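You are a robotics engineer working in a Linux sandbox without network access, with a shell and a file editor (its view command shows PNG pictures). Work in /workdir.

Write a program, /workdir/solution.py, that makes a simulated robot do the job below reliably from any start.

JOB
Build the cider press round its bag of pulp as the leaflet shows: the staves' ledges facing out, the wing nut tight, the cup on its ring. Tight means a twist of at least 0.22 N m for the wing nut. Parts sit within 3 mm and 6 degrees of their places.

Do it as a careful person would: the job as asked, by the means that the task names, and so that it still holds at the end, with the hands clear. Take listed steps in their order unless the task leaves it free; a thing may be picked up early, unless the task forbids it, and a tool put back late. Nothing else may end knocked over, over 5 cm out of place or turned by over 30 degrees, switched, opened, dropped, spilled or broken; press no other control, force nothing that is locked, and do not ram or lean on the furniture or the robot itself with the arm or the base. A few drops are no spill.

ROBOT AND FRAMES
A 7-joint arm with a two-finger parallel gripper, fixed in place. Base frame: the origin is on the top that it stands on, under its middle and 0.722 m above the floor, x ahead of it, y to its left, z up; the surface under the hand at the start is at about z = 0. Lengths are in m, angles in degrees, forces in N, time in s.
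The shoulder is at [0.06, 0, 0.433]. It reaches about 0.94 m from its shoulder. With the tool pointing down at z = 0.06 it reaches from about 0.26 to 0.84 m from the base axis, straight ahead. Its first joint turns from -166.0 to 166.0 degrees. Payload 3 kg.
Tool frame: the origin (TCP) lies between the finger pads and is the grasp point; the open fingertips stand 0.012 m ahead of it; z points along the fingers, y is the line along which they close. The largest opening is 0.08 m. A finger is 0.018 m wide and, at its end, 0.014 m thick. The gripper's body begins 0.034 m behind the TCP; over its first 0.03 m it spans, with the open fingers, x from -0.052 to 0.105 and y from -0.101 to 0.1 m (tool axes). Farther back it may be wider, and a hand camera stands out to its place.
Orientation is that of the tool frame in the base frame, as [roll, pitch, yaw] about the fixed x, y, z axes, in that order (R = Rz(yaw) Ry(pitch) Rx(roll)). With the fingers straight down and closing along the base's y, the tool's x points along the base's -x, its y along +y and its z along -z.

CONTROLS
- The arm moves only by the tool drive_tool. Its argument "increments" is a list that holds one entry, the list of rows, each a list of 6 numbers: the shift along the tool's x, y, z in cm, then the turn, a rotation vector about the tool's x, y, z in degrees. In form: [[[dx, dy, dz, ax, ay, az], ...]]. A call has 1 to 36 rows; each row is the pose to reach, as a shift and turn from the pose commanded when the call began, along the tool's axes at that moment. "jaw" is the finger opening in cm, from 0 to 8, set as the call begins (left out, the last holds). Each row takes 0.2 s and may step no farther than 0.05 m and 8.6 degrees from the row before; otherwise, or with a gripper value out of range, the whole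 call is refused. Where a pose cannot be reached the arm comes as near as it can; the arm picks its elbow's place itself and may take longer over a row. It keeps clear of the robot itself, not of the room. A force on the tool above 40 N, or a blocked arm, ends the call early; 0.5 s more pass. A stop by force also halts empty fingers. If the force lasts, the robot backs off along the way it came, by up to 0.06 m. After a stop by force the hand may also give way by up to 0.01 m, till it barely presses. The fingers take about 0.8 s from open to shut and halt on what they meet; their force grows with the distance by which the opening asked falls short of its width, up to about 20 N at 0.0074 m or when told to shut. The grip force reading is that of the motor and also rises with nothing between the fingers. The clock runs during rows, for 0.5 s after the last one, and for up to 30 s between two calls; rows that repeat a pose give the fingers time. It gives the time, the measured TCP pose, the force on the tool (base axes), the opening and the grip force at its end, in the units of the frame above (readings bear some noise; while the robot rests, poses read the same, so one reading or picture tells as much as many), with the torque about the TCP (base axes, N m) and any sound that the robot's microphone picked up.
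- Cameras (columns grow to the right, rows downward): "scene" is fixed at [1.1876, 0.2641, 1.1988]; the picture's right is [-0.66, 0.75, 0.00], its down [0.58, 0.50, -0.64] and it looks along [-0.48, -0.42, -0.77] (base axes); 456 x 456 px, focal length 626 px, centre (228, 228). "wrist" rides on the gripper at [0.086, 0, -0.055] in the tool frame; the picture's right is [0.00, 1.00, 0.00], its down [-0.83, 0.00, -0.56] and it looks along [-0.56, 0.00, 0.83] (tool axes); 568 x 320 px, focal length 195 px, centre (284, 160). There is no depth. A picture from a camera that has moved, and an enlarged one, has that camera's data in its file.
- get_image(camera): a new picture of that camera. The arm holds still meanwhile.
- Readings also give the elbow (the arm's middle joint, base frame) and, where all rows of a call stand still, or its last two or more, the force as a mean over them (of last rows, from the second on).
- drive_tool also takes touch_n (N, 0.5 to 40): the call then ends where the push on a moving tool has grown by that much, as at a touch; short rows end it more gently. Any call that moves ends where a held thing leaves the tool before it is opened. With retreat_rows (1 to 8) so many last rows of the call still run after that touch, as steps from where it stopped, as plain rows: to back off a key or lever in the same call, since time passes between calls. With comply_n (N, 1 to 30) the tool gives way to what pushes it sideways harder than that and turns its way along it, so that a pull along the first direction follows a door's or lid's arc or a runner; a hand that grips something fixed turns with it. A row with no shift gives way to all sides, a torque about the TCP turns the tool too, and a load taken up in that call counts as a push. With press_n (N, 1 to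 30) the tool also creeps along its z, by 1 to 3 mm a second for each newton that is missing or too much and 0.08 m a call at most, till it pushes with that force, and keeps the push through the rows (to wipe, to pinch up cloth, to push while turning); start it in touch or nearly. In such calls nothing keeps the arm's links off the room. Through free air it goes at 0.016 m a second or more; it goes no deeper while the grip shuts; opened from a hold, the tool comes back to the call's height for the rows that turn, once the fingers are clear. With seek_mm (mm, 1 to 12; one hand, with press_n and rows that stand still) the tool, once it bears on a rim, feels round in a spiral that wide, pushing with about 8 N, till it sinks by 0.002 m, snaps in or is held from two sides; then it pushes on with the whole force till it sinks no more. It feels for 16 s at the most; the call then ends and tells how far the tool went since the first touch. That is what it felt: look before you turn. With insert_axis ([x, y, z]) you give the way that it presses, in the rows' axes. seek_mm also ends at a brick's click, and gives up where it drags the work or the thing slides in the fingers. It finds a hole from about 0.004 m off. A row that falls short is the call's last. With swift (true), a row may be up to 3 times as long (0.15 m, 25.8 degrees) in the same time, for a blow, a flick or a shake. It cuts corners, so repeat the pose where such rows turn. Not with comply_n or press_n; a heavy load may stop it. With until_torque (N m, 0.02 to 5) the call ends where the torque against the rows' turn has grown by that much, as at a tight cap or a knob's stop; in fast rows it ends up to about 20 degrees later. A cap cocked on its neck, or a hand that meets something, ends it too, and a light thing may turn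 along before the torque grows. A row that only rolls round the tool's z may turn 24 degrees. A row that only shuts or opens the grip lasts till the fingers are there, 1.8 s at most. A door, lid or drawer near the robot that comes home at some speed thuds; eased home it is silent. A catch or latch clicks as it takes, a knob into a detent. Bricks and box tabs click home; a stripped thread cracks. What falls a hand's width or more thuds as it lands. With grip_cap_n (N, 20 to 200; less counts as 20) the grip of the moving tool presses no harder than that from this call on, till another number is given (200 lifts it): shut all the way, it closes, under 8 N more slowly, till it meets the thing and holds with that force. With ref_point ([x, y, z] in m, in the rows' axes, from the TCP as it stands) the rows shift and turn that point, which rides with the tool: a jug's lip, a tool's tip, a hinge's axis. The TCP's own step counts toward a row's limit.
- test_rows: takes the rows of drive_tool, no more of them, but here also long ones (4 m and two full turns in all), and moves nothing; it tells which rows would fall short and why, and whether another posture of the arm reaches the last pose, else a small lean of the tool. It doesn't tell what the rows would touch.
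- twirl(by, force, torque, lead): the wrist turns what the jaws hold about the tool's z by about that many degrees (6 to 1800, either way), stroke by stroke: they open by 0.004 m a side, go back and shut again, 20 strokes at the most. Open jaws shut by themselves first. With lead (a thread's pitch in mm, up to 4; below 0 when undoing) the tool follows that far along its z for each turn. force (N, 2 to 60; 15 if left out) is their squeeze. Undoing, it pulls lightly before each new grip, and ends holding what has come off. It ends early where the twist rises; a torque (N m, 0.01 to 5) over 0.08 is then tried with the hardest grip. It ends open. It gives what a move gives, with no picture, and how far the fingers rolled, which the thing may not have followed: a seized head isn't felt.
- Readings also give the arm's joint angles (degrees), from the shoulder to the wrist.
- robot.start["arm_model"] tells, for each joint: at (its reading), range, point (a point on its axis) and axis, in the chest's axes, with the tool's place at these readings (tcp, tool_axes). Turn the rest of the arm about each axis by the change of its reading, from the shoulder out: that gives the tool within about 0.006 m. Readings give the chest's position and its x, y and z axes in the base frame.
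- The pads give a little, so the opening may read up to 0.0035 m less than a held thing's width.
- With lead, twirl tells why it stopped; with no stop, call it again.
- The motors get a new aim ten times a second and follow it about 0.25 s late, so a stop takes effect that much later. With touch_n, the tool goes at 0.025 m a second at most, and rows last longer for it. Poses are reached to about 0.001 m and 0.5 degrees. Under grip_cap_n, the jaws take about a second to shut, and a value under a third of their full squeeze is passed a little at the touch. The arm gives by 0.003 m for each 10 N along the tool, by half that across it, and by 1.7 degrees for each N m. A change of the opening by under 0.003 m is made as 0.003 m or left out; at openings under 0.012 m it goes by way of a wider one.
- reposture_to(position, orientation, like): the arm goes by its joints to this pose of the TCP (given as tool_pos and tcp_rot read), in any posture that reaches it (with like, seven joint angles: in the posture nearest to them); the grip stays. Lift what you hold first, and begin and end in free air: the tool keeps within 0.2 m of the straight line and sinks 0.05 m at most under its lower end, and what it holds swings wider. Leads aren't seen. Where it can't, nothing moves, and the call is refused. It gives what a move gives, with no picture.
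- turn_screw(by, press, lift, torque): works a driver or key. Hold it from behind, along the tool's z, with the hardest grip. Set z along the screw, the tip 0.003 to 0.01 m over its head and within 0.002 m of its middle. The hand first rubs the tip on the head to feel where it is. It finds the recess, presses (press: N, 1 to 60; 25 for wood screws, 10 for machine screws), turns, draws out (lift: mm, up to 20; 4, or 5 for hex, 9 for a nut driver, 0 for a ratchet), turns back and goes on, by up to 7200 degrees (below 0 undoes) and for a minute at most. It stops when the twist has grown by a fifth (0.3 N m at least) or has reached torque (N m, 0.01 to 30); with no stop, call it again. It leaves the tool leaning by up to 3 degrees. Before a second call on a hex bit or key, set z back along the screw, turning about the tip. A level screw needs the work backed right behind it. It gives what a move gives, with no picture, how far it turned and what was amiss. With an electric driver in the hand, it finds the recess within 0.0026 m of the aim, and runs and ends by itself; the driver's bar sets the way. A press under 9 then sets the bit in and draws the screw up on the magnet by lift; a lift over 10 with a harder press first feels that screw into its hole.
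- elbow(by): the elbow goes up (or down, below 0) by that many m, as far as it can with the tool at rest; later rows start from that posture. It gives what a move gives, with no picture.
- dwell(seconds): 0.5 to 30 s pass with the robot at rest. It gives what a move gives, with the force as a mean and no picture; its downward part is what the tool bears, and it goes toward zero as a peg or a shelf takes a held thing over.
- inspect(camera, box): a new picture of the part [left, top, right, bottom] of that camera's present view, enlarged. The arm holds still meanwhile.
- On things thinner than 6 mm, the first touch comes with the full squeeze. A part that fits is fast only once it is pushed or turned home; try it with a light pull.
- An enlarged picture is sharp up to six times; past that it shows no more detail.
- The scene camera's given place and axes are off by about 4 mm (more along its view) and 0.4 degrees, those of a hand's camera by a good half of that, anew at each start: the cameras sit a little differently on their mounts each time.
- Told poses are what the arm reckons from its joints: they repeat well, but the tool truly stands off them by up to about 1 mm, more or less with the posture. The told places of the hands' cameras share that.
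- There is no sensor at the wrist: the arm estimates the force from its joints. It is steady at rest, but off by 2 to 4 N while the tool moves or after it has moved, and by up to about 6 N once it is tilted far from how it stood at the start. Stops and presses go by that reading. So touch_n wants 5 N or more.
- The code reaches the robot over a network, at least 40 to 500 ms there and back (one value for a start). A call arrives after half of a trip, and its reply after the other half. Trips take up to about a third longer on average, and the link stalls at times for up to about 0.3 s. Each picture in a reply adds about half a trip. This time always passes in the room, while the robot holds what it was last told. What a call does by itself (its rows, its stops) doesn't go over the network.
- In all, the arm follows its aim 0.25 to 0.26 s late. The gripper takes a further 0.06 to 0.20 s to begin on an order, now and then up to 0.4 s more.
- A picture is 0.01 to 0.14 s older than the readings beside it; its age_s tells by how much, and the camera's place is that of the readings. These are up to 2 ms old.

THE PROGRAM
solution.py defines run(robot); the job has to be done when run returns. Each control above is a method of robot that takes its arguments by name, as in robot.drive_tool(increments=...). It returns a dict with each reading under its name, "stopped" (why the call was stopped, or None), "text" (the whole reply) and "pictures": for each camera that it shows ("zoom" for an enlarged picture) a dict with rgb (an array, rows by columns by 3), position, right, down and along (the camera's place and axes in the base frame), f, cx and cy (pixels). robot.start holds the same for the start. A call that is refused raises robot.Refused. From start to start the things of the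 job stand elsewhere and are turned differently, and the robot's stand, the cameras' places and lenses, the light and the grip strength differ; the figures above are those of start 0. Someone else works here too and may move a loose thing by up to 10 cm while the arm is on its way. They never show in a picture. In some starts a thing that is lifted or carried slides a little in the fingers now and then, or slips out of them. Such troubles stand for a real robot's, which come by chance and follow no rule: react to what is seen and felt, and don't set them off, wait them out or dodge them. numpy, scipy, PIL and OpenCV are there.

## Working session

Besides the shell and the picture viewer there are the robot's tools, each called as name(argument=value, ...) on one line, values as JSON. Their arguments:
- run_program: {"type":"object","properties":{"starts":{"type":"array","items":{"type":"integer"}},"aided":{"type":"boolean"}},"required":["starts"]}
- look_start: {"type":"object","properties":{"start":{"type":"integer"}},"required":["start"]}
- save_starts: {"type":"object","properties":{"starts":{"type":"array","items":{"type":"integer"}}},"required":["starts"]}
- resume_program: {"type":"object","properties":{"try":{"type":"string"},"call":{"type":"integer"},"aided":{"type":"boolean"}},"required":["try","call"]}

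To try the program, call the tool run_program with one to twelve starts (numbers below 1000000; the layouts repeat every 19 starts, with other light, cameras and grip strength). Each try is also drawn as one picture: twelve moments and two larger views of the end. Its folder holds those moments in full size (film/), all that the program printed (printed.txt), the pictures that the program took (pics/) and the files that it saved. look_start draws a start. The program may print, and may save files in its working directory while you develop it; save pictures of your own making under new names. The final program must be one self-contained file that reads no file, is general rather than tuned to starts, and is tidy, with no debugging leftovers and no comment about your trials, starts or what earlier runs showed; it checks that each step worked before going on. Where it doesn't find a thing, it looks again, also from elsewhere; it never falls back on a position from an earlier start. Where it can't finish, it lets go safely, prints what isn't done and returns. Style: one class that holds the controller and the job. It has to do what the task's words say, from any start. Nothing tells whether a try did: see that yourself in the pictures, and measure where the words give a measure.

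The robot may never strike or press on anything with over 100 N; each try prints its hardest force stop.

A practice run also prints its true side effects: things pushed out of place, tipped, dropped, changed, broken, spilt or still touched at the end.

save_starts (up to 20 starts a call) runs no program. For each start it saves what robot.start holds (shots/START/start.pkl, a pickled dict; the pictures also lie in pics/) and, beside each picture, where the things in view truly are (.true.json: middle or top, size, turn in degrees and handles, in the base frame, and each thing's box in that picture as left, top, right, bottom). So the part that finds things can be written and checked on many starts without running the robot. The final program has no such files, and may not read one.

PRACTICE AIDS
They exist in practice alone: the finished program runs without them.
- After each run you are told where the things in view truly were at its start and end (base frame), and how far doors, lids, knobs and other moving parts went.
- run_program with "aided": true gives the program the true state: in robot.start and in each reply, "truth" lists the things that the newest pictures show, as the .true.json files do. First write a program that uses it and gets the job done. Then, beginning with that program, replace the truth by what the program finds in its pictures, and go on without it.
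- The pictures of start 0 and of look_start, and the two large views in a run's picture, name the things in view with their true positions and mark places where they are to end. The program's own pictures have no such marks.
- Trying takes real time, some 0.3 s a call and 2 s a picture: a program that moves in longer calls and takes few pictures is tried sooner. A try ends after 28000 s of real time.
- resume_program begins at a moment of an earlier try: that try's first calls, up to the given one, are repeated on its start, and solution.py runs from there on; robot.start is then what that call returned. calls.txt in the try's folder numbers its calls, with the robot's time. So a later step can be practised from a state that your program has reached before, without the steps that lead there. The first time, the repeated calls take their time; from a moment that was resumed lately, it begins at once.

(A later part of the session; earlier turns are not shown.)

```bash
cd /workdir; cat dev/p3_vision.py dev/p5_find.py; cat dev/dbg.py dev/resume.py tools/res.sh
```

```text
# ---------------------------------------------------------------- pictures and edge fitting

def leeway(across, up, tilt, yaw):
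    """The twists (columns) by which a pose may be off: across and up in mm, tilt and yaw in degrees."""
    return np.diag(np.r_[np.array([across, across, up]) * MM, np.radians([tilt, tilt, yaw])])


def leeway_in_hand(tool, origin, slide, swivel):
    """The same for a thing between the pads: it can slide along them and swivel between them."""
    axes = tool[:3, :3]
    turns = axes * np.radians([0.5, swivel, 1.0])
    return np.block([[axes * np.array([slide, 0.5, slide]) * MM, np.cross(turns.T, origin - tool[:3, 3]).T],
                     [np.zeros((3, 3)), turns]])


STEADY = leeway(0, 0, 0, 0)
JITTER = leeway(0.3, 0.3, 0.04, 0.04)


def make_view(picture, mount=None):
    """A picture with its camera; mount corrects the camera's told pose."""
    axes = Rotation.from_matrix(np.array([picture[k] for k in ("right", "down", "along")]).T)
    told = pose(picture["position"], axes.as_matrix())
    return Record(told=told, pose=told if mount is None else told @ mount, f=picture["f"],
                  centre=np.array([picture["cx"], picture["cy"]]) - 0.5,
                  size=np.array(picture["rgb"].shape[1::-1]), blockers=[],
                  image=picture["rgb"].astype(np.float32))


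def project(view, points):
    local = (points - view.pose[:3, 3]) @ view.pose[:3, :3]
    return view.centre + view.f * local[..., :2] / np.maximum(local[..., 2:], 1e-3)


def in_frame(view, points, border=3):
    pixels = project(view, points)
    return ((pixels > border) & (pixels < view.size - 1 - border)).all(-1)


def sample(view, points, image=None):
    """Picture values at a two-dimensional array of points."""
    pixels = project(view, points).astype(np.float32)
    return cv2.remap(view.image if image is None else image, pixels, None, cv2.INTER_LINEAR,
                     borderMode=cv2.BORDER_REPLICATE)


def in_sight(view, points, others):
    seen = in_frame(view, points)
    for other in [*others, *view.blockers]:
        if seen.any():
            seen[seen] = ~hidden(other.shape, other.pose, view.pose[:3, 3], points[seen])
    return seen


def showing(shape, eye):
    """Which edge pieces are outlines or creases that face the eye (given in the shape's frame)."""
    face1, face2 = (np.sum(n * (shape.mid - eye), 1) < 0 for n in (shape.n1, shape.n2))
    return (face1 != face2) | (shape.sharp & face1)


def edge_profiles(view, thing, others, reach, steps=41):
    """For each visible edge piece, how edge-like the picture is within reach across it."""
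    shape, eye = thing.shape, view.pose[:3, 3]
    mid, half = carry(thing.pose, shape.mid), shape.half @ thing.pose[:3, :3].T
    across = np.cross(half, unit(mid - eye))
    keep = showing(shape, carry(inverse(thing.pose), eye)) & (np.linalg.norm(across, axis=1) > 0.4 * MM)
    keep[keep] = in_sight(view, mid[keep], [thing, *others])
    if not keep.any():
        return None
    mid, half, length = mid[keep], half[keep], 2 * np.linalg.norm(across[keep], axis=1)
    across = unit(across[keep])
    pixel = np.median((mid - eye) @ view.pose[:3, 2]) / view.f
    offsets = np.linspace(-reach, reach, steps)
    step = offsets[1] - offsets[0]
    image = cv2.GaussianBlur(view.image, None, 0.6 * step / pixel) if step > pixel else view.image
    lines = mid[:, None] + offsets[:, None] * across[:, None]
    strip = np.mean([sample(view, lines + s * half[:, None], image) for s in np.linspace(-0.8, 0.8, 5)], 0)
    width = max(0.7 * pixel / step, 0.8)
    level = gaussian_filter1d(strip, 6 * width, axis=1, mode="nearest")
    level = 0.5 * level + 0.5 * level.mean(2, keepdims=True) + 12
    slope = np.linalg.norm(gaussian_filter1d(strip, width, axis=1, order=1, mode="nearest") / level, axis=2) * width
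    return Record(view=view, index=np.flatnonzero(keep), mid=mid, across=across, pixel=pixel, slope=slope,
                  strength=slope / (slope + 0.03), reach=reach, step=step, weight=np.minimum(length / (6 * MM), 1))


def edge_peaks(edges, most=4):
    """Offsets and strengths of the strongest edges found across each piece."""
    before, at, after = edges.slope[:, :-2], edges.slope[:, 1:-1], edges.slope[:, 2:]
    peak = (at >= before) & (at > after)
    fraction = 0.5 * (before - after) / np.minimum(before - 2 * at + after, -1e-9)
    offset = (np.arange(1, at.shape[1] + 1) + fraction * peak) * edges.step - edges.reach
    strength = edges.strength[:, 1:-1] * peak
    best = np.argsort(-strength, axis=1)[:, :most]
    return np.take_along_axis(offset, best, 1), np.take_along_axis(strength, best, 1)


def lever(edges, origin):
    """How a twist about the origin moves each edge piece across itself."""
    return np.c_[edges.across, np.cross(edges.mid - origin, edges.across)]


def search_pose(thing, views, others, spread, rng):
    """Moves the thing, within about its spread, to where its edges agree best."""
    corners = thing.shape.corners @ thing.pose[:3, :3].T
    swept = np.linalg.norm(spread[:3].T + np.cross(spread[3:].T, corners[:, None]), axis=2).max()
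    found = [e for e in (edge_profiles(v, thing, others, np.clip(2.6 * swept, 3 * MM, 25 * MM), 61) for v in views) if e]
    if not found:
        return
    levers = np.concatenate([lever(e, thing.pose[:3, 3]) for e in found]) @ spread / found[0].step
    merit = np.concatenate([(e.strength - gaussian_filter1d(e.strength, max(8, 3 * e.pixel / e.step), axis=1))
                            * e.weight[:, None] for e in found])
    merit[:, [0, -1]] = 0
    chosen = rng.permutation(len(merit))[:400]
    levers, merit, rows = levers[chosen], merit[chosen], np.arange(len(chosen))
    tries = np.r_[np.zeros((1, 6)), rng.normal(size=(2000, 6))]
    for blur in (2.5, 1.8, 1.2, 0.8, 0.6):
        columns = np.clip(np.rint(tries @ levers.T + 30), 0, 60).astype(int)
        score = gaussian_filter1d(merit, blur, axis=1)[rows, columns].mean(1)
        best = tries[np.argsort(0.001 * np.sum(tries ** 2, 1) - score)[:20]]
        tries = np.r_[best, np.repeat(best, 30, 0) + rng.normal(size=(600, 6)) * blur / 12]
    thing.pose = twisted(thing.pose, spread @ best[0])


def settle_poses(things, spreads, views, others, reach, mount_spread=STEADY, view_spread=STEADY):
    """Least-squares fit of the things' edges to the nearest ones in the pictures.

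    Each thing may move by about its spread. The camera's common error (which is returned) and
    each picture's own are fitted too, as far as their spreads allow.
    """
    found, blocks = [], []
    for (i, thing), (k, view) in product(enumerate(things), enumerate(views)):
        e = edge_profiles(view, thing, [t for t in [*things, *others] if t is not thing], reach)
        if e:
            own = -lever(e, view.pose[:3, 3]) @ np.kron(np.eye(2), view.pose[:3, :3])
            blocks.append(np.c_[own, np.kron(np.eye(len(things))[i], lever(e, thing.pose[:3, 3])),
                                np.kron(np.eye(len(views))[k], own)])
            found.append(e)
    if not found:
        return np.zeros(6)
    scale = block_diag(mount_spread, *spreads, *[view_spread] * len(views))
    levers = np.concatenate(blocks) @ scale
    offsets, strengths = (np.concatenate(p) for p in zip(*map(edge_peaks, found)))
    noise = np.concatenate([np.full(len(e.mid), 0.15 * MM + 0.3 * e.pixel) for e in found])
    weight = np.concatenate([e.weight for e in found]) / (2 * noise) ** 2
    rows, x = np.arange(len(levers)), np.zeros(len(scale))
    for share in (0.5, 0.4, 0.3, 0.2, 0.15, 0.1):
        width = np.maximum(share * reach, 1.5 * noise)[:, None]
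        likely = strengths ** 2 * np.exp(-0.5 * ((offsets - (levers @ x)[:, None]) / width) ** 2)
        best = likely.argmax(1)
        weighted = levers.T * weight * likely[rows, best]
        x = np.linalg.solve(weighted @ levers + np.eye(len(x)), weighted @ offsets[rows, best])
    twists = (scale @ x).reshape(-1, 6)
    for thing, twist in zip(things, twists[1:]):
        thing.pose = twisted(thing.pose, twist)
    return twists[0]


def edge_support(thing, views, others):
    """How well (0 to 1) the pictures bear out all of the thing's visible edges, and their count."""
    hits, seen = np.zeros((2, len(thing.shape.mid)))
    for view in views:
        pixel = np.linalg.norm(thing.pose[:3, 3] - view.pose[:3, 3]) / view.f
        e = edge_profiles(view, thing, others, 2 * MM + 2 * pixel, 21)
        if e:
            offset, strength = edge_peaks(e)
            clear = np.minimum(2 * strength / (3 - 2 * strength), 1) ** 2
            hits[e.index] += e.weight * (clear * np.exp(-0.5 * (offset / (0.5 * MM + 0.5 * e.pixel)) ** 2)).max(1)
            seen[e.index] += e.weight
    return (np.maximum(hits / (seen + 1e-9), 0.02) ** 0.2 @ seen / (seen.sum() + 1)) ** 5, seen.sum()


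def refit(thing, views, others, spread, rng):
    """Fits the thing to the pictures that show it and notes how well they bear it out."""
    middle = carry(thing.pose, thing.shape.centre)
    views = sorted((v for v in views if in_frame(v, middle, -20)),
                   key=lambda v: np.linalg.norm(v.pose[:3, 3] - middle) / v.f)[:7]
    others = [t for t in others if t is not thing]
    pixel = np.mean([np.linalg.norm(v.pose[:3, 3] - middle) / v.f for v in views] or [0])
    if np.abs(spread[:3]).max() > 1.6 * MM:
        search_pose(thing, views, others, spread, rng)
    for reach in (2 * MM + 1.5 * pixel, 1 * MM + pixel):
        settle_poses([thing], [spread], views, others, reach, view_spread=JITTER)
    thing.support, thing.evidence = edge_support(thing, views, others)
    return thing


# ---------------------------------------------------------------- finding things

CELL = 0.0025
PAD = 64
LEVEL = MAT_HEIGHT / 2
UPRIGHT, FLAT, ON_EDGE = np.eye(4), turn(Y, -90), turn(X, 90)

# For each part: how many there are, and its rests as (attitude, span and step of its turn).
PARTS = {
    "stand": (1, [(UPRIGHT, 360, 4)]),
    "hoop": (1, [(UPRIGHT, 180, 5)]),
    "half plate": (2, [(UPRIGHT, 360, 6)]),
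    "wing nut": (1, [(UPRIGHT, 180, 5)]),
    "cup": (1, [(UPRIGHT, 1, 1)]),
    "disc": (1, [(UPRIGHT, 1, 1)]),
    "block": (2, [(UPRIGHT, 180, 6)]),
    "stave": (8, [(UPRIGHT, 360, 15), (FLAT, 180, 5), (ON_EDGE, 180, 5)]),
}


def is_green(rgb):
    red, green, blue = np.moveaxis(rgb + 8, -1, 0)
    return (green > 0.91 * red) & (green > 1.16 * blue)


def lattice(frame, half_x, half_y, cell):
    """Points of a level grid round the frame's origin."""
    xs, ys = np.meshgrid(np.arange(-half_x, half_x, cell), np.arange(-half_y, half_y, cell))
    return carry(frame, np.stack([xs, ys, 0 * xs], -1))


def ground(mat, points, border=0.0):
    """Height of the table or the mat under the points."""
    return MAT_HEIGHT * (np.abs(carry(inverse(mat.pose), points)[..., :2]) < MAT_SIZE / 2 + border).all(-1)


def guess_mat(views):
    """The level pose at which the mat covers most of the green in the pictures."""
    best = (-np.inf, None)
    for yaw in np.arange(0, 180, 1.5):
        cells = lattice(shift(0.3, 0, MAT_HEIGHT) @ turn(Z, yaw), 1.0, 1.0, 0.01)
        if yaw == 0:
            seen = np.array([in_frame(v, cells) for v in views])
            green = np.sum([is_green(sample(v, cells)) for v in views] * seen, 0) / (seen.sum(0) + 0.5)
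            green, corner = np.maximum(green - 0.3, -0.05).astype(np.float32), cells[0, 0, :2]
        turned = cv2.remap(green, ((cells[..., :2] - corner) / 0.01).astype(np.float32), None, cv2.INTER_LINEAR)
        cover = cv2.blur(turned, tuple(np.rint(MAT_SIZE / 0.01).astype(int)), borderType=cv2.BORDER_CONSTANT)
        if cover.max() > best[0]:
            best = (cover.max(), pose(cells.reshape(-1, 3)[cover.argmax()] * (X + Y)) @ turn(Z, yaw))
    return best[1]


def edge_field(views, cells, height):
    """The edges on which the pictures agree in a level plane: two parts for level ones, one for upright ones."""
    rows, columns = cells.shape[:2]
    plane = np.c_[cells[0, 1] - cells[0, 0], cells[1, 0] - cells[0, 0], cells[0, 0] + height * Z]
    total, count = np.zeros((rows, columns, 3), np.float32), np.ones((rows, columns, 1), np.float32)
    for view in views:
        lens = np.array([[view.f, 0, view.centre[0]], [0, view.f, view.centre[1]], [0, 0, 1]])
        warp = lens @ view.pose[:3, :3].T @ (plane - np.outer(view.pose[:3, 3], Z))
        flat, seen = (cv2.warpPerspective(image, warp, (columns, rows), flags=cv2.INTER_LINEAR | cv2.WARP_INVERSE_MAP)
                      for image in (cv2.GaussianBlur(view.image, None, 0.7), np.ones(view.size[::-1], np.uint8)))
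        seen = cv2.erode(seen, np.ones((5, 5)))
        x, y, w, h = cv2.boundingRect(seen)
        if w:
            part = np.s_[y:y + h, x:x + w]
            level = 8 * (cv2.blur(flat[part], (7, 7)) + 20)
            gx, gy = (cv2.Sobel(flat[part], -1, *order) / level for order in ((1, 0), (0, 1)))
            a, b = (cv2.transform(g, np.ones((1, 3))) for g in (gy * gy - gx * gx, -2 * gx * gy))
            size = np.sqrt(cv2.magnitude(a, b)) + 1e-6
            under = np.float32((view.pose[:3, 3] - cells[0, 0]) @ plane[:, :2] / CELL ** 2)
            u, v = np.arange(x, x + w, dtype="f") - under[0], np.arange(y, y + h, dtype="f")[:, None] - under[1]
            upright = (a * (u * u - v * v) + b * 2 * u * v) / (u * u + v * v + 100)
            total[part] += cv2.merge([a, b, upright]) * (seen[part] / (size * (size + 0.06)))[..., None]
            count[part] += seen[part][..., None]
    return (total / count).astype(np.float16)


def resting(shape, attitude):
    """The pose in which the shape, so turned, rests on z = 0 with its middle over the origin."""
    corners = carry(attitude, shape.corners)
    return shift(*-(corners.min(0) + corners.max(0))[:2] / 2, -corners[:, 2].min()) @ attitude


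def outline(shape, rest):
    """Edge pieces of a resting shape that show from above: place, direction and weight."""
    mid, along = carry(rest, shape.mid), unit(shape.half @ rest[:3, :3].T)
    eyes = [0.45 * Z + 0.2 * heading(a) for a in range(20, 380, 45)]
    share = np.mean([showing(shape, carry(inverse(rest), eye)) & ~hidden(shape, rest, eye, mid) for eye in eyes], 0)
    keep = np.random.default_rng(0).permutation(np.flatnonzero(share > 0.3))[:90]
    weight = share * np.linalg.norm(shape.half, axis=1) * (1 - 0.3 * np.abs(along[:, 2]))
    return mid[keep], along[keep], weight[keep] / weight[keep].sum()


def propose(name, rests, planes, cells, most):
    """Poses at which the part's outline agrees best with the edge planes, the best first."""
    shape, proposals = SHAPES[name], []
    across = bearing(cells[0, 1] - cells[0, 0])
    rows, columns = cells.shape[:2]
    for attitude, span, step in rests:
        rest = resting(shape, attitude)
        mid, along, weight = outline(shape, rest)
        best, best_yaw = np.zeros((rows, columns), np.float32), np.zeros((rows, columns))
        for yaw in range(0, span, step):
            offsets = np.rint(carry(turn(Z, yaw), mid) / [CELL, CELL, LEVEL]).astype(int) + [PAD, PAD, 0]
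            sectors = np.where(np.abs(along[:, 2]) > 0.7, 12, np.rint((bearing(along.T) + yaw) / 15) % 12).astype(int)
            score = np.zeros((rows, columns), np.float32)
            for (x, y, level), sector, w in zip(offsets, sectors, weight.astype(np.float32)):
                score += w * planes(level, sector)[y:y + rows, x:x + columns]
            best_yaw[score > best] = yaw
            best = np.maximum(best, score)
        peaks = np.argwhere((best == cv2.dilate(best, np.ones((9, 9)))) & (best > 0))
        peaks = peaks[np.argsort(-best[tuple(peaks.T)])[:most]]
        for r, c in peaks:
            proposals.append(((best[r, c] - best[tuple(peaks[-1])]) / 255,
                              pose(cells[r, c]) @ turn(Z, across + best_yaw[r, c]) @ rest))
    return sorted(proposals, key=lambda proposal: -proposal[0])


def edge_planes(views, cells, mat):
    """A function that gives the edge strengths at a level over the ground, in one of 12 directions or upright."""
    on_mat = ground(mat, cells)[..., None] > 0
    field = lru_cache(maxsize=None)(lambda level: edge_field(views, cells, level * LEVEL))

    @lru_cache(maxsize=None)
    def planes(level, sector):
        edges = np.where(on_mat, field(level + 2), field(level)) @ np.float32(heading(30 * sector) if sector < 12 else Z)
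        return np.pad((255 * np.clip(edges, 0, 1) ** 0.7).astype(np.uint8), PAD)

    return planes


def overlap(a, b):
    """Whether two things would take up the same room."""
    for one, other in ((a, b), (b, a)):
        points = carry(inverse(other.pose) @ one.pose, one.shape.core)
        points = points[((points > other.shape.low) & (points < other.shape.high)).all(1) & (other.name != "mat" or points[:, 2] > 0.012)]
        if np.sum(depth_in(other.shape, points).min(1, initial=0.0) < -MM) > 0.04 * min(len(a.shape.core), len(b.shape.core)):
            return True
    return False


def on_brink(thing, mat):
    """Whether the thing lies over the mat's edge or the rack, where it may be tilted."""
    corners = carry(thing.pose, thing.shape.corners)
    rack = (np.abs(carry(inverse(mat.pose), corners)[:, :2] - (0.28, 0.18)) < (0.13, 0.06)).all(1)
    return rack.any() or ground(mat, corners, 0.003).max() > ground(mat, corners, -0.003).min()


def likenesses(thing):
    """The thing, and the ways round that a stave can be mistaken for."""
    if thing.name != "stave":
        return [thing]
    flips = [Z] if abs(thing.pose[2, 2]) > 0.7 else [X, Y, Z]
    middle = pose(thing.shape.centre)
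    return [thing, *[make_thing("stave", thing.pose @ middle @ turn(axis, 180) @ inverse(middle)) for axis in flips]]


def examine(guess, views, known, mat, rng, bias=1.0):
    """The best fit of a part that was proposed at about that pose; another way round must beat it by the bias."""
    spreads = [leeway(2.5, 0.7, 0.3, 5), leeway(4, 5, 7, 6)][:1 + on_brink(guess, mat)]
    best = max((refit(make_thing(guess.name, guess.pose), views, known, spread, rng) for spread in spreads),
               key=lambda t: t.support)
    if best.support < 0.3 or best.name != "stave":
        return best
    fits = [refit(t, views, known, leeway(1.5, 1, 1.5, 3), rng) for t in likenesses(best)]
    log_likeness(fits, views)
    return max(fits, key=lambda t: t.support * (bias if t is best else 1))


def find_parts(wanted, views, cells, known, mat, rng):
    """Finds, over the cells, as many as it can of the wanted parts (name: count and rests)."""
    planes, found = edge_planes(views, cells, mat), []
    for name, (count, rests) in wanted.items():
        taken, fits = [*known, *found], []
        for score, at in propose(name, rests, planes, cells, 30):
            thing = make_thing(name, shift(z=ground(mat, carry(at, SHAPES[name].centre))) @ at)
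            enough = len(best_apart(fits, count, SURE)) == count
            if len(fits) > 2 * count + 5 or (enough and score < fits[-1].score - 0.03):
                break
            if not any(overlap(thing, t) for t in taken):
                fits.append(examine(thing, views, taken, mat, rng))
                fits[-1].score = fits[-2].score if enough else score
        chosen = best_apart([t for t in fits if not any(overlap(t, other) for other in taken)], count, LIKELY)
        log(name, [round(t.support, 2) for t in chosen], [(round(t.support, 2), any(overlap(t,c) for c in chosen)) for t in fits if not any(t is c for c in chosen)])
        found += chosen
    return found


def best_apart(fits, count, least):
    """The best borne out of the fits, no two of them in one place."""
    chosen = []
    for thing in sorted(fits, key=lambda t: -t.support):
        if len(chosen) < count and thing.support > least and not any(overlap(thing, t) for t in chosen):
            chosen.append(thing)
    return chosen

SURE, LIKELY = 0.6, 0.42
import pickle, os, time, warnings
warnings.filterwarnings('ignore',message='Gimbal')
np.set_printoptions(suppress=True, linewidth=200, legacy='1.25')
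def _r(x):
    if isinstance(x,(np.ndarray,float,np.floating)): return np.round(x,4 if np.abs(x).max(initial=0)<0.1 else 2)
    if isinstance(x,(list,tuple)): return [_r(y) for y in x]
    return x
def log(*a):
    print(*[str(_r(x)).replace('the force on the tool changed by as much as was asked; the commanded pose now lies on the row\'s line, as far along as the tool got','TOUCH') for x in a],flush=True)
def show(T):
    return '%s%s'%((T[:3,3]*1000).round(1),Rotation.from_matrix(T[:3,:3]).as_euler('xyz',degrees=True).round(1))
_n=[0]
def log_view(tag,view,things,others):
    if not os.path.basename(os.getcwd())[:3].isdigit(): return
    _n[0]+=1; print('   [view %d]'%_n[0])
    cv2.imwrite('v%03d.png'%_n[0],view.image[...,::-1].astype(np.uint8))
    pickle.dump(dict(tag=tag,view={k:v for k,v in vars(view).items() if k not in('image','blockers')},things=[(t.name,t.pose) for t in things],
        others=[(t.name,t.pose) for t in others if not any(t is x for x in things)],blockers=[b.shape.high[1] for b in view.blockers]),open('v%03d.pk'%_n[0],'wb'))
_k=[0]
def log_state(job):
    _k[0]+=1
    print('## state',_k[0],'time',job.reply['time'],'cpu %.0f'%time.process_time())
    pickle.dump(dict(mount=job.mount,things=[(t.name,t.pose,[i for i,s in enumerate(LEAFLET) if s is t.seat]) for t in job.things],time=job.reply['time'],
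        held=[i for i,t in enumerate(job.things) if t is job.held],hold=job.hold,grip=job.grip,start=dict(arm_model=job.robot.start['arm_model'],pictures=job.robot.start['pictures'])),open('state%02d.pk'%_k[0],'wb'))
def log_swing(job,joints):
    d=np.abs(job.joints-joints).max()
    if d>3: log('   swing off',d,job.joints.round(),joints.round(),job.stopped)
def log_views(tag,views,things,others):
    for v in views[:4]: log_view(tag,v,things,others)
def log_likeness(fits,views):
    if len(views)<3 and views[0].f>400: print('    likeness',[round(t.support,2) for t in fits])
def log_stop(job):
    if job.stopped and 'changed by as much' not in job.stopped: log('  STOP',job.reply['time'],job.stopped,job.width,job.force)
def log_move(job,m,seat):
    if not m.goal: log('== %.0f'%job.reply['time'],seat.name,'DRAG',show(m.thing.pose),'to',show(m.end),m.opening,m.joints[1].round(),job.caution)
    else: log('== %.0f'%job.reply['time'],seat.name,'seat' if m.goal.seat else 'stage',show(m.thing.pose),'grip',show(m.grip.pose),m.pick.joints[1].round(),m.drop.joints[1].round(),job.caution,'cpu %.0f'%time.process_time())


def _load(job):
    d=pickle.load(open(open('/workdir/dev/resume.txt').read().strip(),'rb'))
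    job.mount=d['mount']; job.things=[]
    for name,at,seat in d['things']:
        t=make_thing(name,at); t.seat=LEAFLET[seat[0]] if seat else None; job.things.append(t)
    job.mat=next(t for t in job.things if t.name=='mat'); job.stand=next(t for t in job.things if t.name=='stand')
    if d['held']: job.held=job.things[d['held'][0]]; job.hold=d['hold']; job.grip=d['grip']
CiderPress.take_stock=_load
_init=CiderPress.__init__
def _init2(job,robot):
    robot.start.update(pickle.load(open(open('/workdir/dev/resume.txt').read().strip(),'rb'))['start']); _init(job,robot)
CiderPress.__init__=_init2
#!/bin/bash
# res.sh run state : prepares a resume from that state, prints the call number
cd /workdir; R=$(ls -d runs/$1*|head -1); echo /workdir/$R/state$(printf %02d $2).pk > dev/resume.txt
python3 dev/build.py resume $3
T=$(grep "## state $2 " $R/printed.txt | awk '{print $5}'); echo $R time $T; grep -F " $T" $R/calls.txt | cut -c1-100 | tail -2
```

```bash
cd /workdir; ls runs/015_start8 | head -50; grep -n "" runs/015_start8/printed.txt | wc -l; grep -n -i "stop\|Setback\|MOVE\|in seat" runs/015_start8/printed.txt | cut -c1-220 | head -120
```

```text
calls.txt
film
film.png
pics
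printed.txt
solution.py
state01.pk
state02.pk
state03.pk
state04.pk
state05.pk
state06.pk
state07.pk
state08.pk
state09.pk
state10.pk
state11.pk
state12.pk
state13.pk
state14.pk
state15.pk
state16.pk
state17.pk
v001.pk
v001.png
v002.pk
v002.png
v003.pk
v003.png
v004.pk
v004.png
v005.pk
v005.png
v006.pk
v006.png
v007.pk
v007.png
v008.pk
v008.png
v009.pk
v009.png
v010.pk
v010.png
v011.pk
v011.png
v012.pk
v012.png
v013.pk
v013.png
v014.pk
1055
14:  confirm stave [120.9 484.1  14.5][ 89.9  -0.4 -67.2] moved [0.001, 0.81] support 0.79 126.76
19:  confirm stave [135.9 779.7   8.4][ -0.   -0.3 141.5] moved [0.0013, 1.37] support 0.75 46.71
22:  confirm stave [136.  779.6   8.9][ -0.   -0.2 141.4] moved [0.0006, 0.19] support 0.81 47.81
32:  stand moved [ 0.26 -0.35 -0.4  -1.04 -3.04  0.63] support 0.88 348.11
36:  stand moved [ 0.34  0.34  0.59 -1.58 -1.16 -1.03] support 0.88 293.32
41:  stand moved [ 0.02 -0.33 -0.24 -0.5   0.33 -0.07] support 0.86 296.68
46:  stand moved [ 0.   -0.06  0.03 -0.72  0.02 -0.39] support 0.86 298.1
49:  feel stopped in row 26: TOUCH short [0.08 0.54 3.63] force [0.8 1.7 2.2]
51:  stand moved [-0.26 -0.05 -0.31 -0.5  -0.06  1.39] support 0.87 322.13
54:  in seat [60.   0.3 65.1][-0.1  0.2  0.3] 0.0008 0.33 [0.81, 0.52] 42.16
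59:  confirm stave [459.  618.7   9.8][  0.    0.  -97.6] moved [0.0005, 0.34] support 0.8 48.61
62:  confirm stave [459.  618.6   9.4][ -0.1   0.1 -97.5] moved [0.0005, 0.14] support 0.84 47.71
72:  stand moved [-0.33  0.41  0.03  2.25  2.98  0.88] support 0.85 404.58
76:  stand moved [-0.04 -0.19  0.36  0.19 -0.58 -0.96] support 0.89 321.81
81:  stand moved [ 0.29  0.1   0.17 -0.08 -1.08 -0.61] support 0.87 320.36
84:  feel stopped in row 27: TOUCH short [-0.59  0.25  3.82] force [ 0.7 -0.4  0.1]
86:  stand moved [ 0.26  0.2  -0.34  0.58 -1.7   1.19] support 0.86 381.73
89:  in seat [-0.1 61.  65.9][-0.  -0.1 90.3] 0.0006 0.3 [0.64, 0.31] 41.8
94:  confirm stave [140.9 672.2  10.5][ -0.    0.5 107.2] moved [0.0008, 0.93] support 0.72 48.52
96:  confirm stave [140.7 671.3   9.8][  0.2   0.7 106.9] moved [0.0011, 0.46] support 0.85 52.64
100:  STOP 177.6 stopped in row 6: the held thing left the tool; the commanded pose is now the measured one 0.0 [-0.2  1.  -0.1]
101:Setback: the stave slipped out of the fingers.
112:  confirm stave [140.3 673.9  10.5][  0.    0.5 107.7] moved [0.0021, 0.76] support 0.72 48.73
114:  confirm stave [140.6 673.    9.5][  0.1   0.6 107.5] moved [0.0014, 0.25] support 0.82 52.68
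123:  stand moved [ 0.04 -0.09  0.    0.12 -1.66  4.98] support 0.86 316.39
127:  stand moved [ 0.21 -0.11  0.34  1.07  2.95 -0.93] support 0.87 272.68
132:  stand moved [-0.    0.17  0.    0.21  1.04 -2.45] support 0.87 272.91
137:  stand moved [-0.15  0.11  0.19  0.47  0.88 -2.48] support 0.87 275.25
140:  feel stopped in row 27: TOUCH short [-0.26 -0.76  2.34] force [-1.  -0.8  1.6]
142:  stand moved [-0.17  0.06 -0.25 -0.23 -2.27  0.77] support 0.84 294.54
145:  in seat [-61.1  -0.2  65.5][   0.3   -0.4 -179.6] 0.0001 0.6 [0.73, 0.46] 41.61
150:  confirm stave [417.8 543.8   7.8][  0.1  -0.1 -48.7] moved [0.0017, 0.4] support 0.86 42.14
152:  confirm stave [417.7 544.    8.7][  0.2   0.2 -48.9] moved [0.0009, 0.43] support 0.86 45.39
163:  stand moved [-0.16 -0.02 -0.56 -1.6   2.96  0.33] support 0.85 288.14
167:  stand moved [-0.16 -0.07  0.04 -0.9   1.49  1.04] support 0.82 303.49
170:  feel stopped in row 26: TOUCH short [0.23 0.34 4.52] force [ 1.2 -0.1  0.3]
172:  stand moved [-0.09  0.03 -0.03  0.46  0.17  1.27] support 0.83 315.88
175:  in seat [  0.  -60.8  65.7][ -0.2  -0.1 -90. ] 0.0003 0.19 [0.78, 0.52] 41.17
180:  confirm stave [330.1 568.4  10.1][ -0.1   0.3 106.6] moved [0.0017, 2.42] support 0.81 49.18
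182:  confirm stave [330.1 567.7   9.8][ -0.    0.7 106.7] moved [0.0007, 0.38] support 0.82 52.81
186:  STOP 287.4 stopped in row 4: the held thing left the tool; the commanded pose is now the measured one 0.0 [-1.  -0.2  0.3]
187:Setback: the stave slipped out of the fingers.
195:  confirm stave [335.1 576.7  14.3][-74.6 -89.7 173.7] moved [0.001, 1.06] support 0.92 109.7
200:  confirm stave [205.  812.9   7.6][ 0.1  0.1 31.9] moved [0.0009, 0.45] support 0.73 40.22
202:  confirm stave [204.4 812.1   8. ][ 0.   0.6 30.9] moved [0.001, 1.16] support 0.8 43.01
212:  feel stopped in row 9: TOUCH short [-0.58  1.27  4.13] force [-0.2 -0.2  1.1]
214:  confirm stave [ 43.4 600.8  -1.5][-0.1 -0.3 87. ] moved [0.0018, 3.29] support 0.71 44.33
219:  confirm stave [ 43.  597.9  -1.3][-0.1 -0.4 89.4] moved [0.003, 2.39] support 0.84 49.61
221:  confirm stave [ 43.4 597.7  -0.4][-0.2 -0.1 89. ] moved [0.001, 0.49] support 0.83 52.94
230:  stand moved [ 0.17 -0.42  0.3   0.43 -0.92 -1.43] support 0.85 300.97
234:  stand moved [-0.16  0.09  0.47  0.37  0.43  1.27] support 0.88 260.49
239:  stand moved [ 0.09 -0.11 -0.17 -0.16 -0.06 -0.39] support 0.89 259.91
242:  feel stopped in row 26: TOUCH short [-0.49  0.58  3.5 ] force [-0.5  0.5  1.6]
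244:  stand moved [-0.18  0.24 -0.53 -0.1   0.12  0.35] support 0.87 260.79
247:  in seat [44.  43.6 66.4][ 0.  -0.3 44.7] 0.0014 0.43 [0.81, 0.56] 41.41
251:  confirm stave [454.8 426.1   9.4][   0.1   -0.1 -129.6] moved [0.0003, 0.17] support 0.83 40.71
253:  confirm stave [454.9 426.    9.1][  -0.     0.  -129.4] moved [0.0004, 0.33] support 0.82 41.62
263:  feel stopped in row 9: TOUCH short [0.45 1.25 3.4 ] force [ 0.1 -1.9  1.7]
265:  confirm stave [ 44.  600.6  -0.7][ -0.2  -0.1 -91.2] moved [0.0003, 1.23] support 0.77 41.19
269:  confirm stave [ 43.8 601.3  -0.5][ -0.4  -0.  -90.9] moved [0.0008, 0.36] support 0.71 49.26
271:  confirm stave [ 43.7 600.9   0.1][ -0.4   0.2 -90.5] moved [0.0007, 0.49] support 0.81 52.96
281:  stand moved [ 0.08 -0.07  0.07 -0.34 -1.68 -1.03] support 0.83 313.51
285:  stand moved [ 0.16 -0.32  0.53 -1.86  1.01  0.93] support 0.86 263.94
288:  feel stopped in row 27: TOUCH short [-0.28 -0.48  3.8 ] force [-1.9 -1.3  2.6]
290:  stand moved [-0.36 -0.07 -0.39  0.37  1.14 -1.52] support 0.84 289.7
293:  in seat [-43.7  44.   66.7][  0.   -0.4 134.8] 0.0016 0.44 [0.7, 0.5] 41.58
299:  confirm stave [122.2 484.1  13.7][ 91.3  -1.2 -67.2] moved [0.0019, 1.36] support 0.78 38.56
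301:  confirm stave [121.5 483.8  15.3][ 90.   -1.1 -67.3] moved [0.0017, 1.33] support 0.75 37.34
312:  feel stopped in row 8: TOUCH short [-0.39  0.59  4.16] force [-3.3  0.5  1.3]
313:  confirm stave [ 41.5 514.1  -0.8][  0.6   0.  -29.6] moved [0.0059, 0.58] support 0.82 37.97
317:  confirm stave [ 43.3 519.8  -0.5][  0.1   0.  -29.7] moved [0.006, 0.51] support 0.84 49.35
319:  confirm stave [ 43.5 520.1  -0.2][  0.1   0.3 -29.6] moved [0.0004, 0.26] support 0.87 52.86
328:  stand moved [ 0.09  0.26 -0.54  2.1   2.28 -3.04] support 0.76 285.45
332:  stand moved [ 0.22  0.21  0.41 -0.71 -3.18  3.43] support 0.78 265.67
337:  stand moved [ 0.2  -0.35  0.24 -0.66 -0.9   0.23] support 0.78 266.49
342:  stand moved [-0.06 -0.09  0.16  0.23 -0.25  0.03] support 0.77 267.19
345:  feel stopped in row 12: TOUCH short [ 1.03  0.25 18.09] force [-1.2  0.5 -0.3]
349:  stand moved [-0.1   0.21 -0.28 -0.14  0.27 -0.66] support 0.76 266.31
354:  stand moved [ 0.05 -0.03  0.06  0.04 -0.23  0.35] support 0.76 266.63
359:  stand moved [-0.06 -0.04 -0.01 -0.12  0.07 -0.44] support 0.78 266.0
362:  feel stopped in row 12: TOUCH short [ 0.68 -0.19 18.54] force [-1.7 -1.1  1.2]
366:  stand moved [ 0.03 -0.1   0.01 -0.42 -0.44 -0.14] support 0.76 265.08
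371:  stand moved [0.31 0.15 0.08 0.53 0.02 0.63] support 0.77 267.82
374:  feel stopped in row 9: TOUCH short [ 0.06  1.31 20.29] force [-1.5 -1.3  1.6]
378:  stand moved [-0.41 -0.11 -0.18 -0.06  0.08 -0.29] support 0.77 271.92
383:  stand moved [ 0.18  0.07 -0.07 -0.12  0.35 -0.27] support 0.75 266.71
388:  stand moved [ 0.11  0.02  0.2   0.5  -0.54  1.37] support 0.78 267.06
391:  feel stopped in row 26: TOUCH short [0.63 0.29 3.  ] force [-1.1  0.   1. ]
393:  stand moved [-0.3   0.19 -0.4   0.12  2.26 -4.36] support 0.76 277.3
396:  in seat [-43.  -43.7  66.3][  -0.1    0.1 -135.6] 0.0012 0.62 [0.78, 0.53] 40.99
401:  confirm stave [334.8 577.5  15.4][-129.7  -89.8 -131.2] moved [0.0014, 0.24] support 0.78 52.41
403:  confirm stave [334.5 577.1  15.7][ -96.1  -89.6 -164.8] moved [0.0006, 0.28] support 0.8 51.0
410:  STOP 592.5 the held thing left the tool; the commanded pose is now the measured one 0.0 [-1.1 -0.6 -0.6]
411:Setback: the stave slipped out of the fingers.
421:  confirm stave [-14.1 498.3   5.5][ 69.8 -89.8 109. ] moved [0.0012, 0.49] support 0.86 143.53
425:  confirm stave [-14.1 498.6   4.9][ -14.6  -88.9 -166.8] moved [0.0006, 1.15] support 0.8 53.95
427:  confirm stave [-14.1 498.3   4.1][  -3.6  -88.3 -177.6] moved [0.0009, 0.63] support 0.87 53.89
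434:refused [ 65.3  27.   19.5 132.3  39.3  31.4  48.6] [  76.94   43.9     6.51   92.93   16.79  100.35 -162.  ] it found no way there; nothing moved
438:  feel stopped in row 8: TOUCH short [-0.21  0.17  3.76] force [-3.7  1.  -0.5]
440:  confirm stave [ 46.7 481.3  -0.4][-0.2 -0.4 60.7] moved [0.0038, 0.87] support 0.87 54.09
447:  confirm stave [ 46.6 481.4  -0.5][-0.2 -0.3 61.2] moved [0.0001, 0.46] support 0.73 48.58
450:  confirm stave [ 46.3 481.2  -0.8][-0.1 -0.5 61. ] moved [0.0006, 0.25] support 0.82 47.92
461:  stand moved [ 0.43  0.02  0.05 -0.77 -4.11  1.48] support 0.85 282.2
465:  stand moved [-0.01 -0.12  0.18 -0.33  1.8  -1.18] support 0.82 260.49
470:  stand moved [-0.06 -0.01  0.07  0.53 -0.22  0.13] support 0.8 269.1
473:  feel stopped in row 26: TOUCH short [0.16 0.42 4.21] force [-1.8 -1.6  2.7]
475:  stand moved [ 0.13 -0.06 -0.21 -0.97 -0.59  0.89] support 0.84 259.76
478:  in seat [ 41.7 -42.5  65.9][ -0.4   0.6 -44.8] 0.0008 0.74 [0.82, 0.55] 41.96
481:  confirm hoop [350.9 742.7   9.7][  -0.1    0.4 -100.8] moved [0.0018, 1.53] support 0.78 140.68
483:  confirm hoop [351.2 742.9   9.3][  -0.     0.4 -100.8] moved [0.0006, 0.12] support 0.77 86.71
492:  stand moved [-0.1   0.04  0.43  1.44 -2.45  5.32] support 0.85 212.74
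496:  stand moved [-0.05 -0.06  0.27 -0.02  0.21  0.24] support 0.83 202.94
501:  stand moved [-0.01  0.12 -0.13  0.35  0.82  0.93] support 0.81 202.31
504:  feel stopped in row 32: TOUCH short [0.37 0.78 4.12] force [-1.4 -0.7  1.1]
506:  stand moved [ 0.19 -0.1  -0.13 -0.59 -1.4  -1.12] support 0.84 212.74
509:  in seat [  0.5   0.2 149.3][   0.3    0.6 -179.4] 0.0009 0.9 [0.78] 93.51
512:refused [  52.7  -16.7  -23.1  142.5  -48.5   56.8 -149. ] [  86.44  -53.14  -92.66  162.18  -77.87   60.23 -105.35] it found no way there; nothing moved
513:refused [  66.8  -33.1  -55.5  152.8  -61.9   56.4 -128.1] [  86.44  -53.14  -92.66  162.18  -77.87   60.23 -105.35] it found no way there; nothing moved
514:refused [  75.3  -40.3  -72.8  157.7  -67.9   55.9 -117.7] [  86.44  -53.14  -92.66  162.18  -77.87   60.23 -105.35] it found no way there; nothing moved
515:Setback: the arm refused a posture: it found no way there; nothing moved.
```

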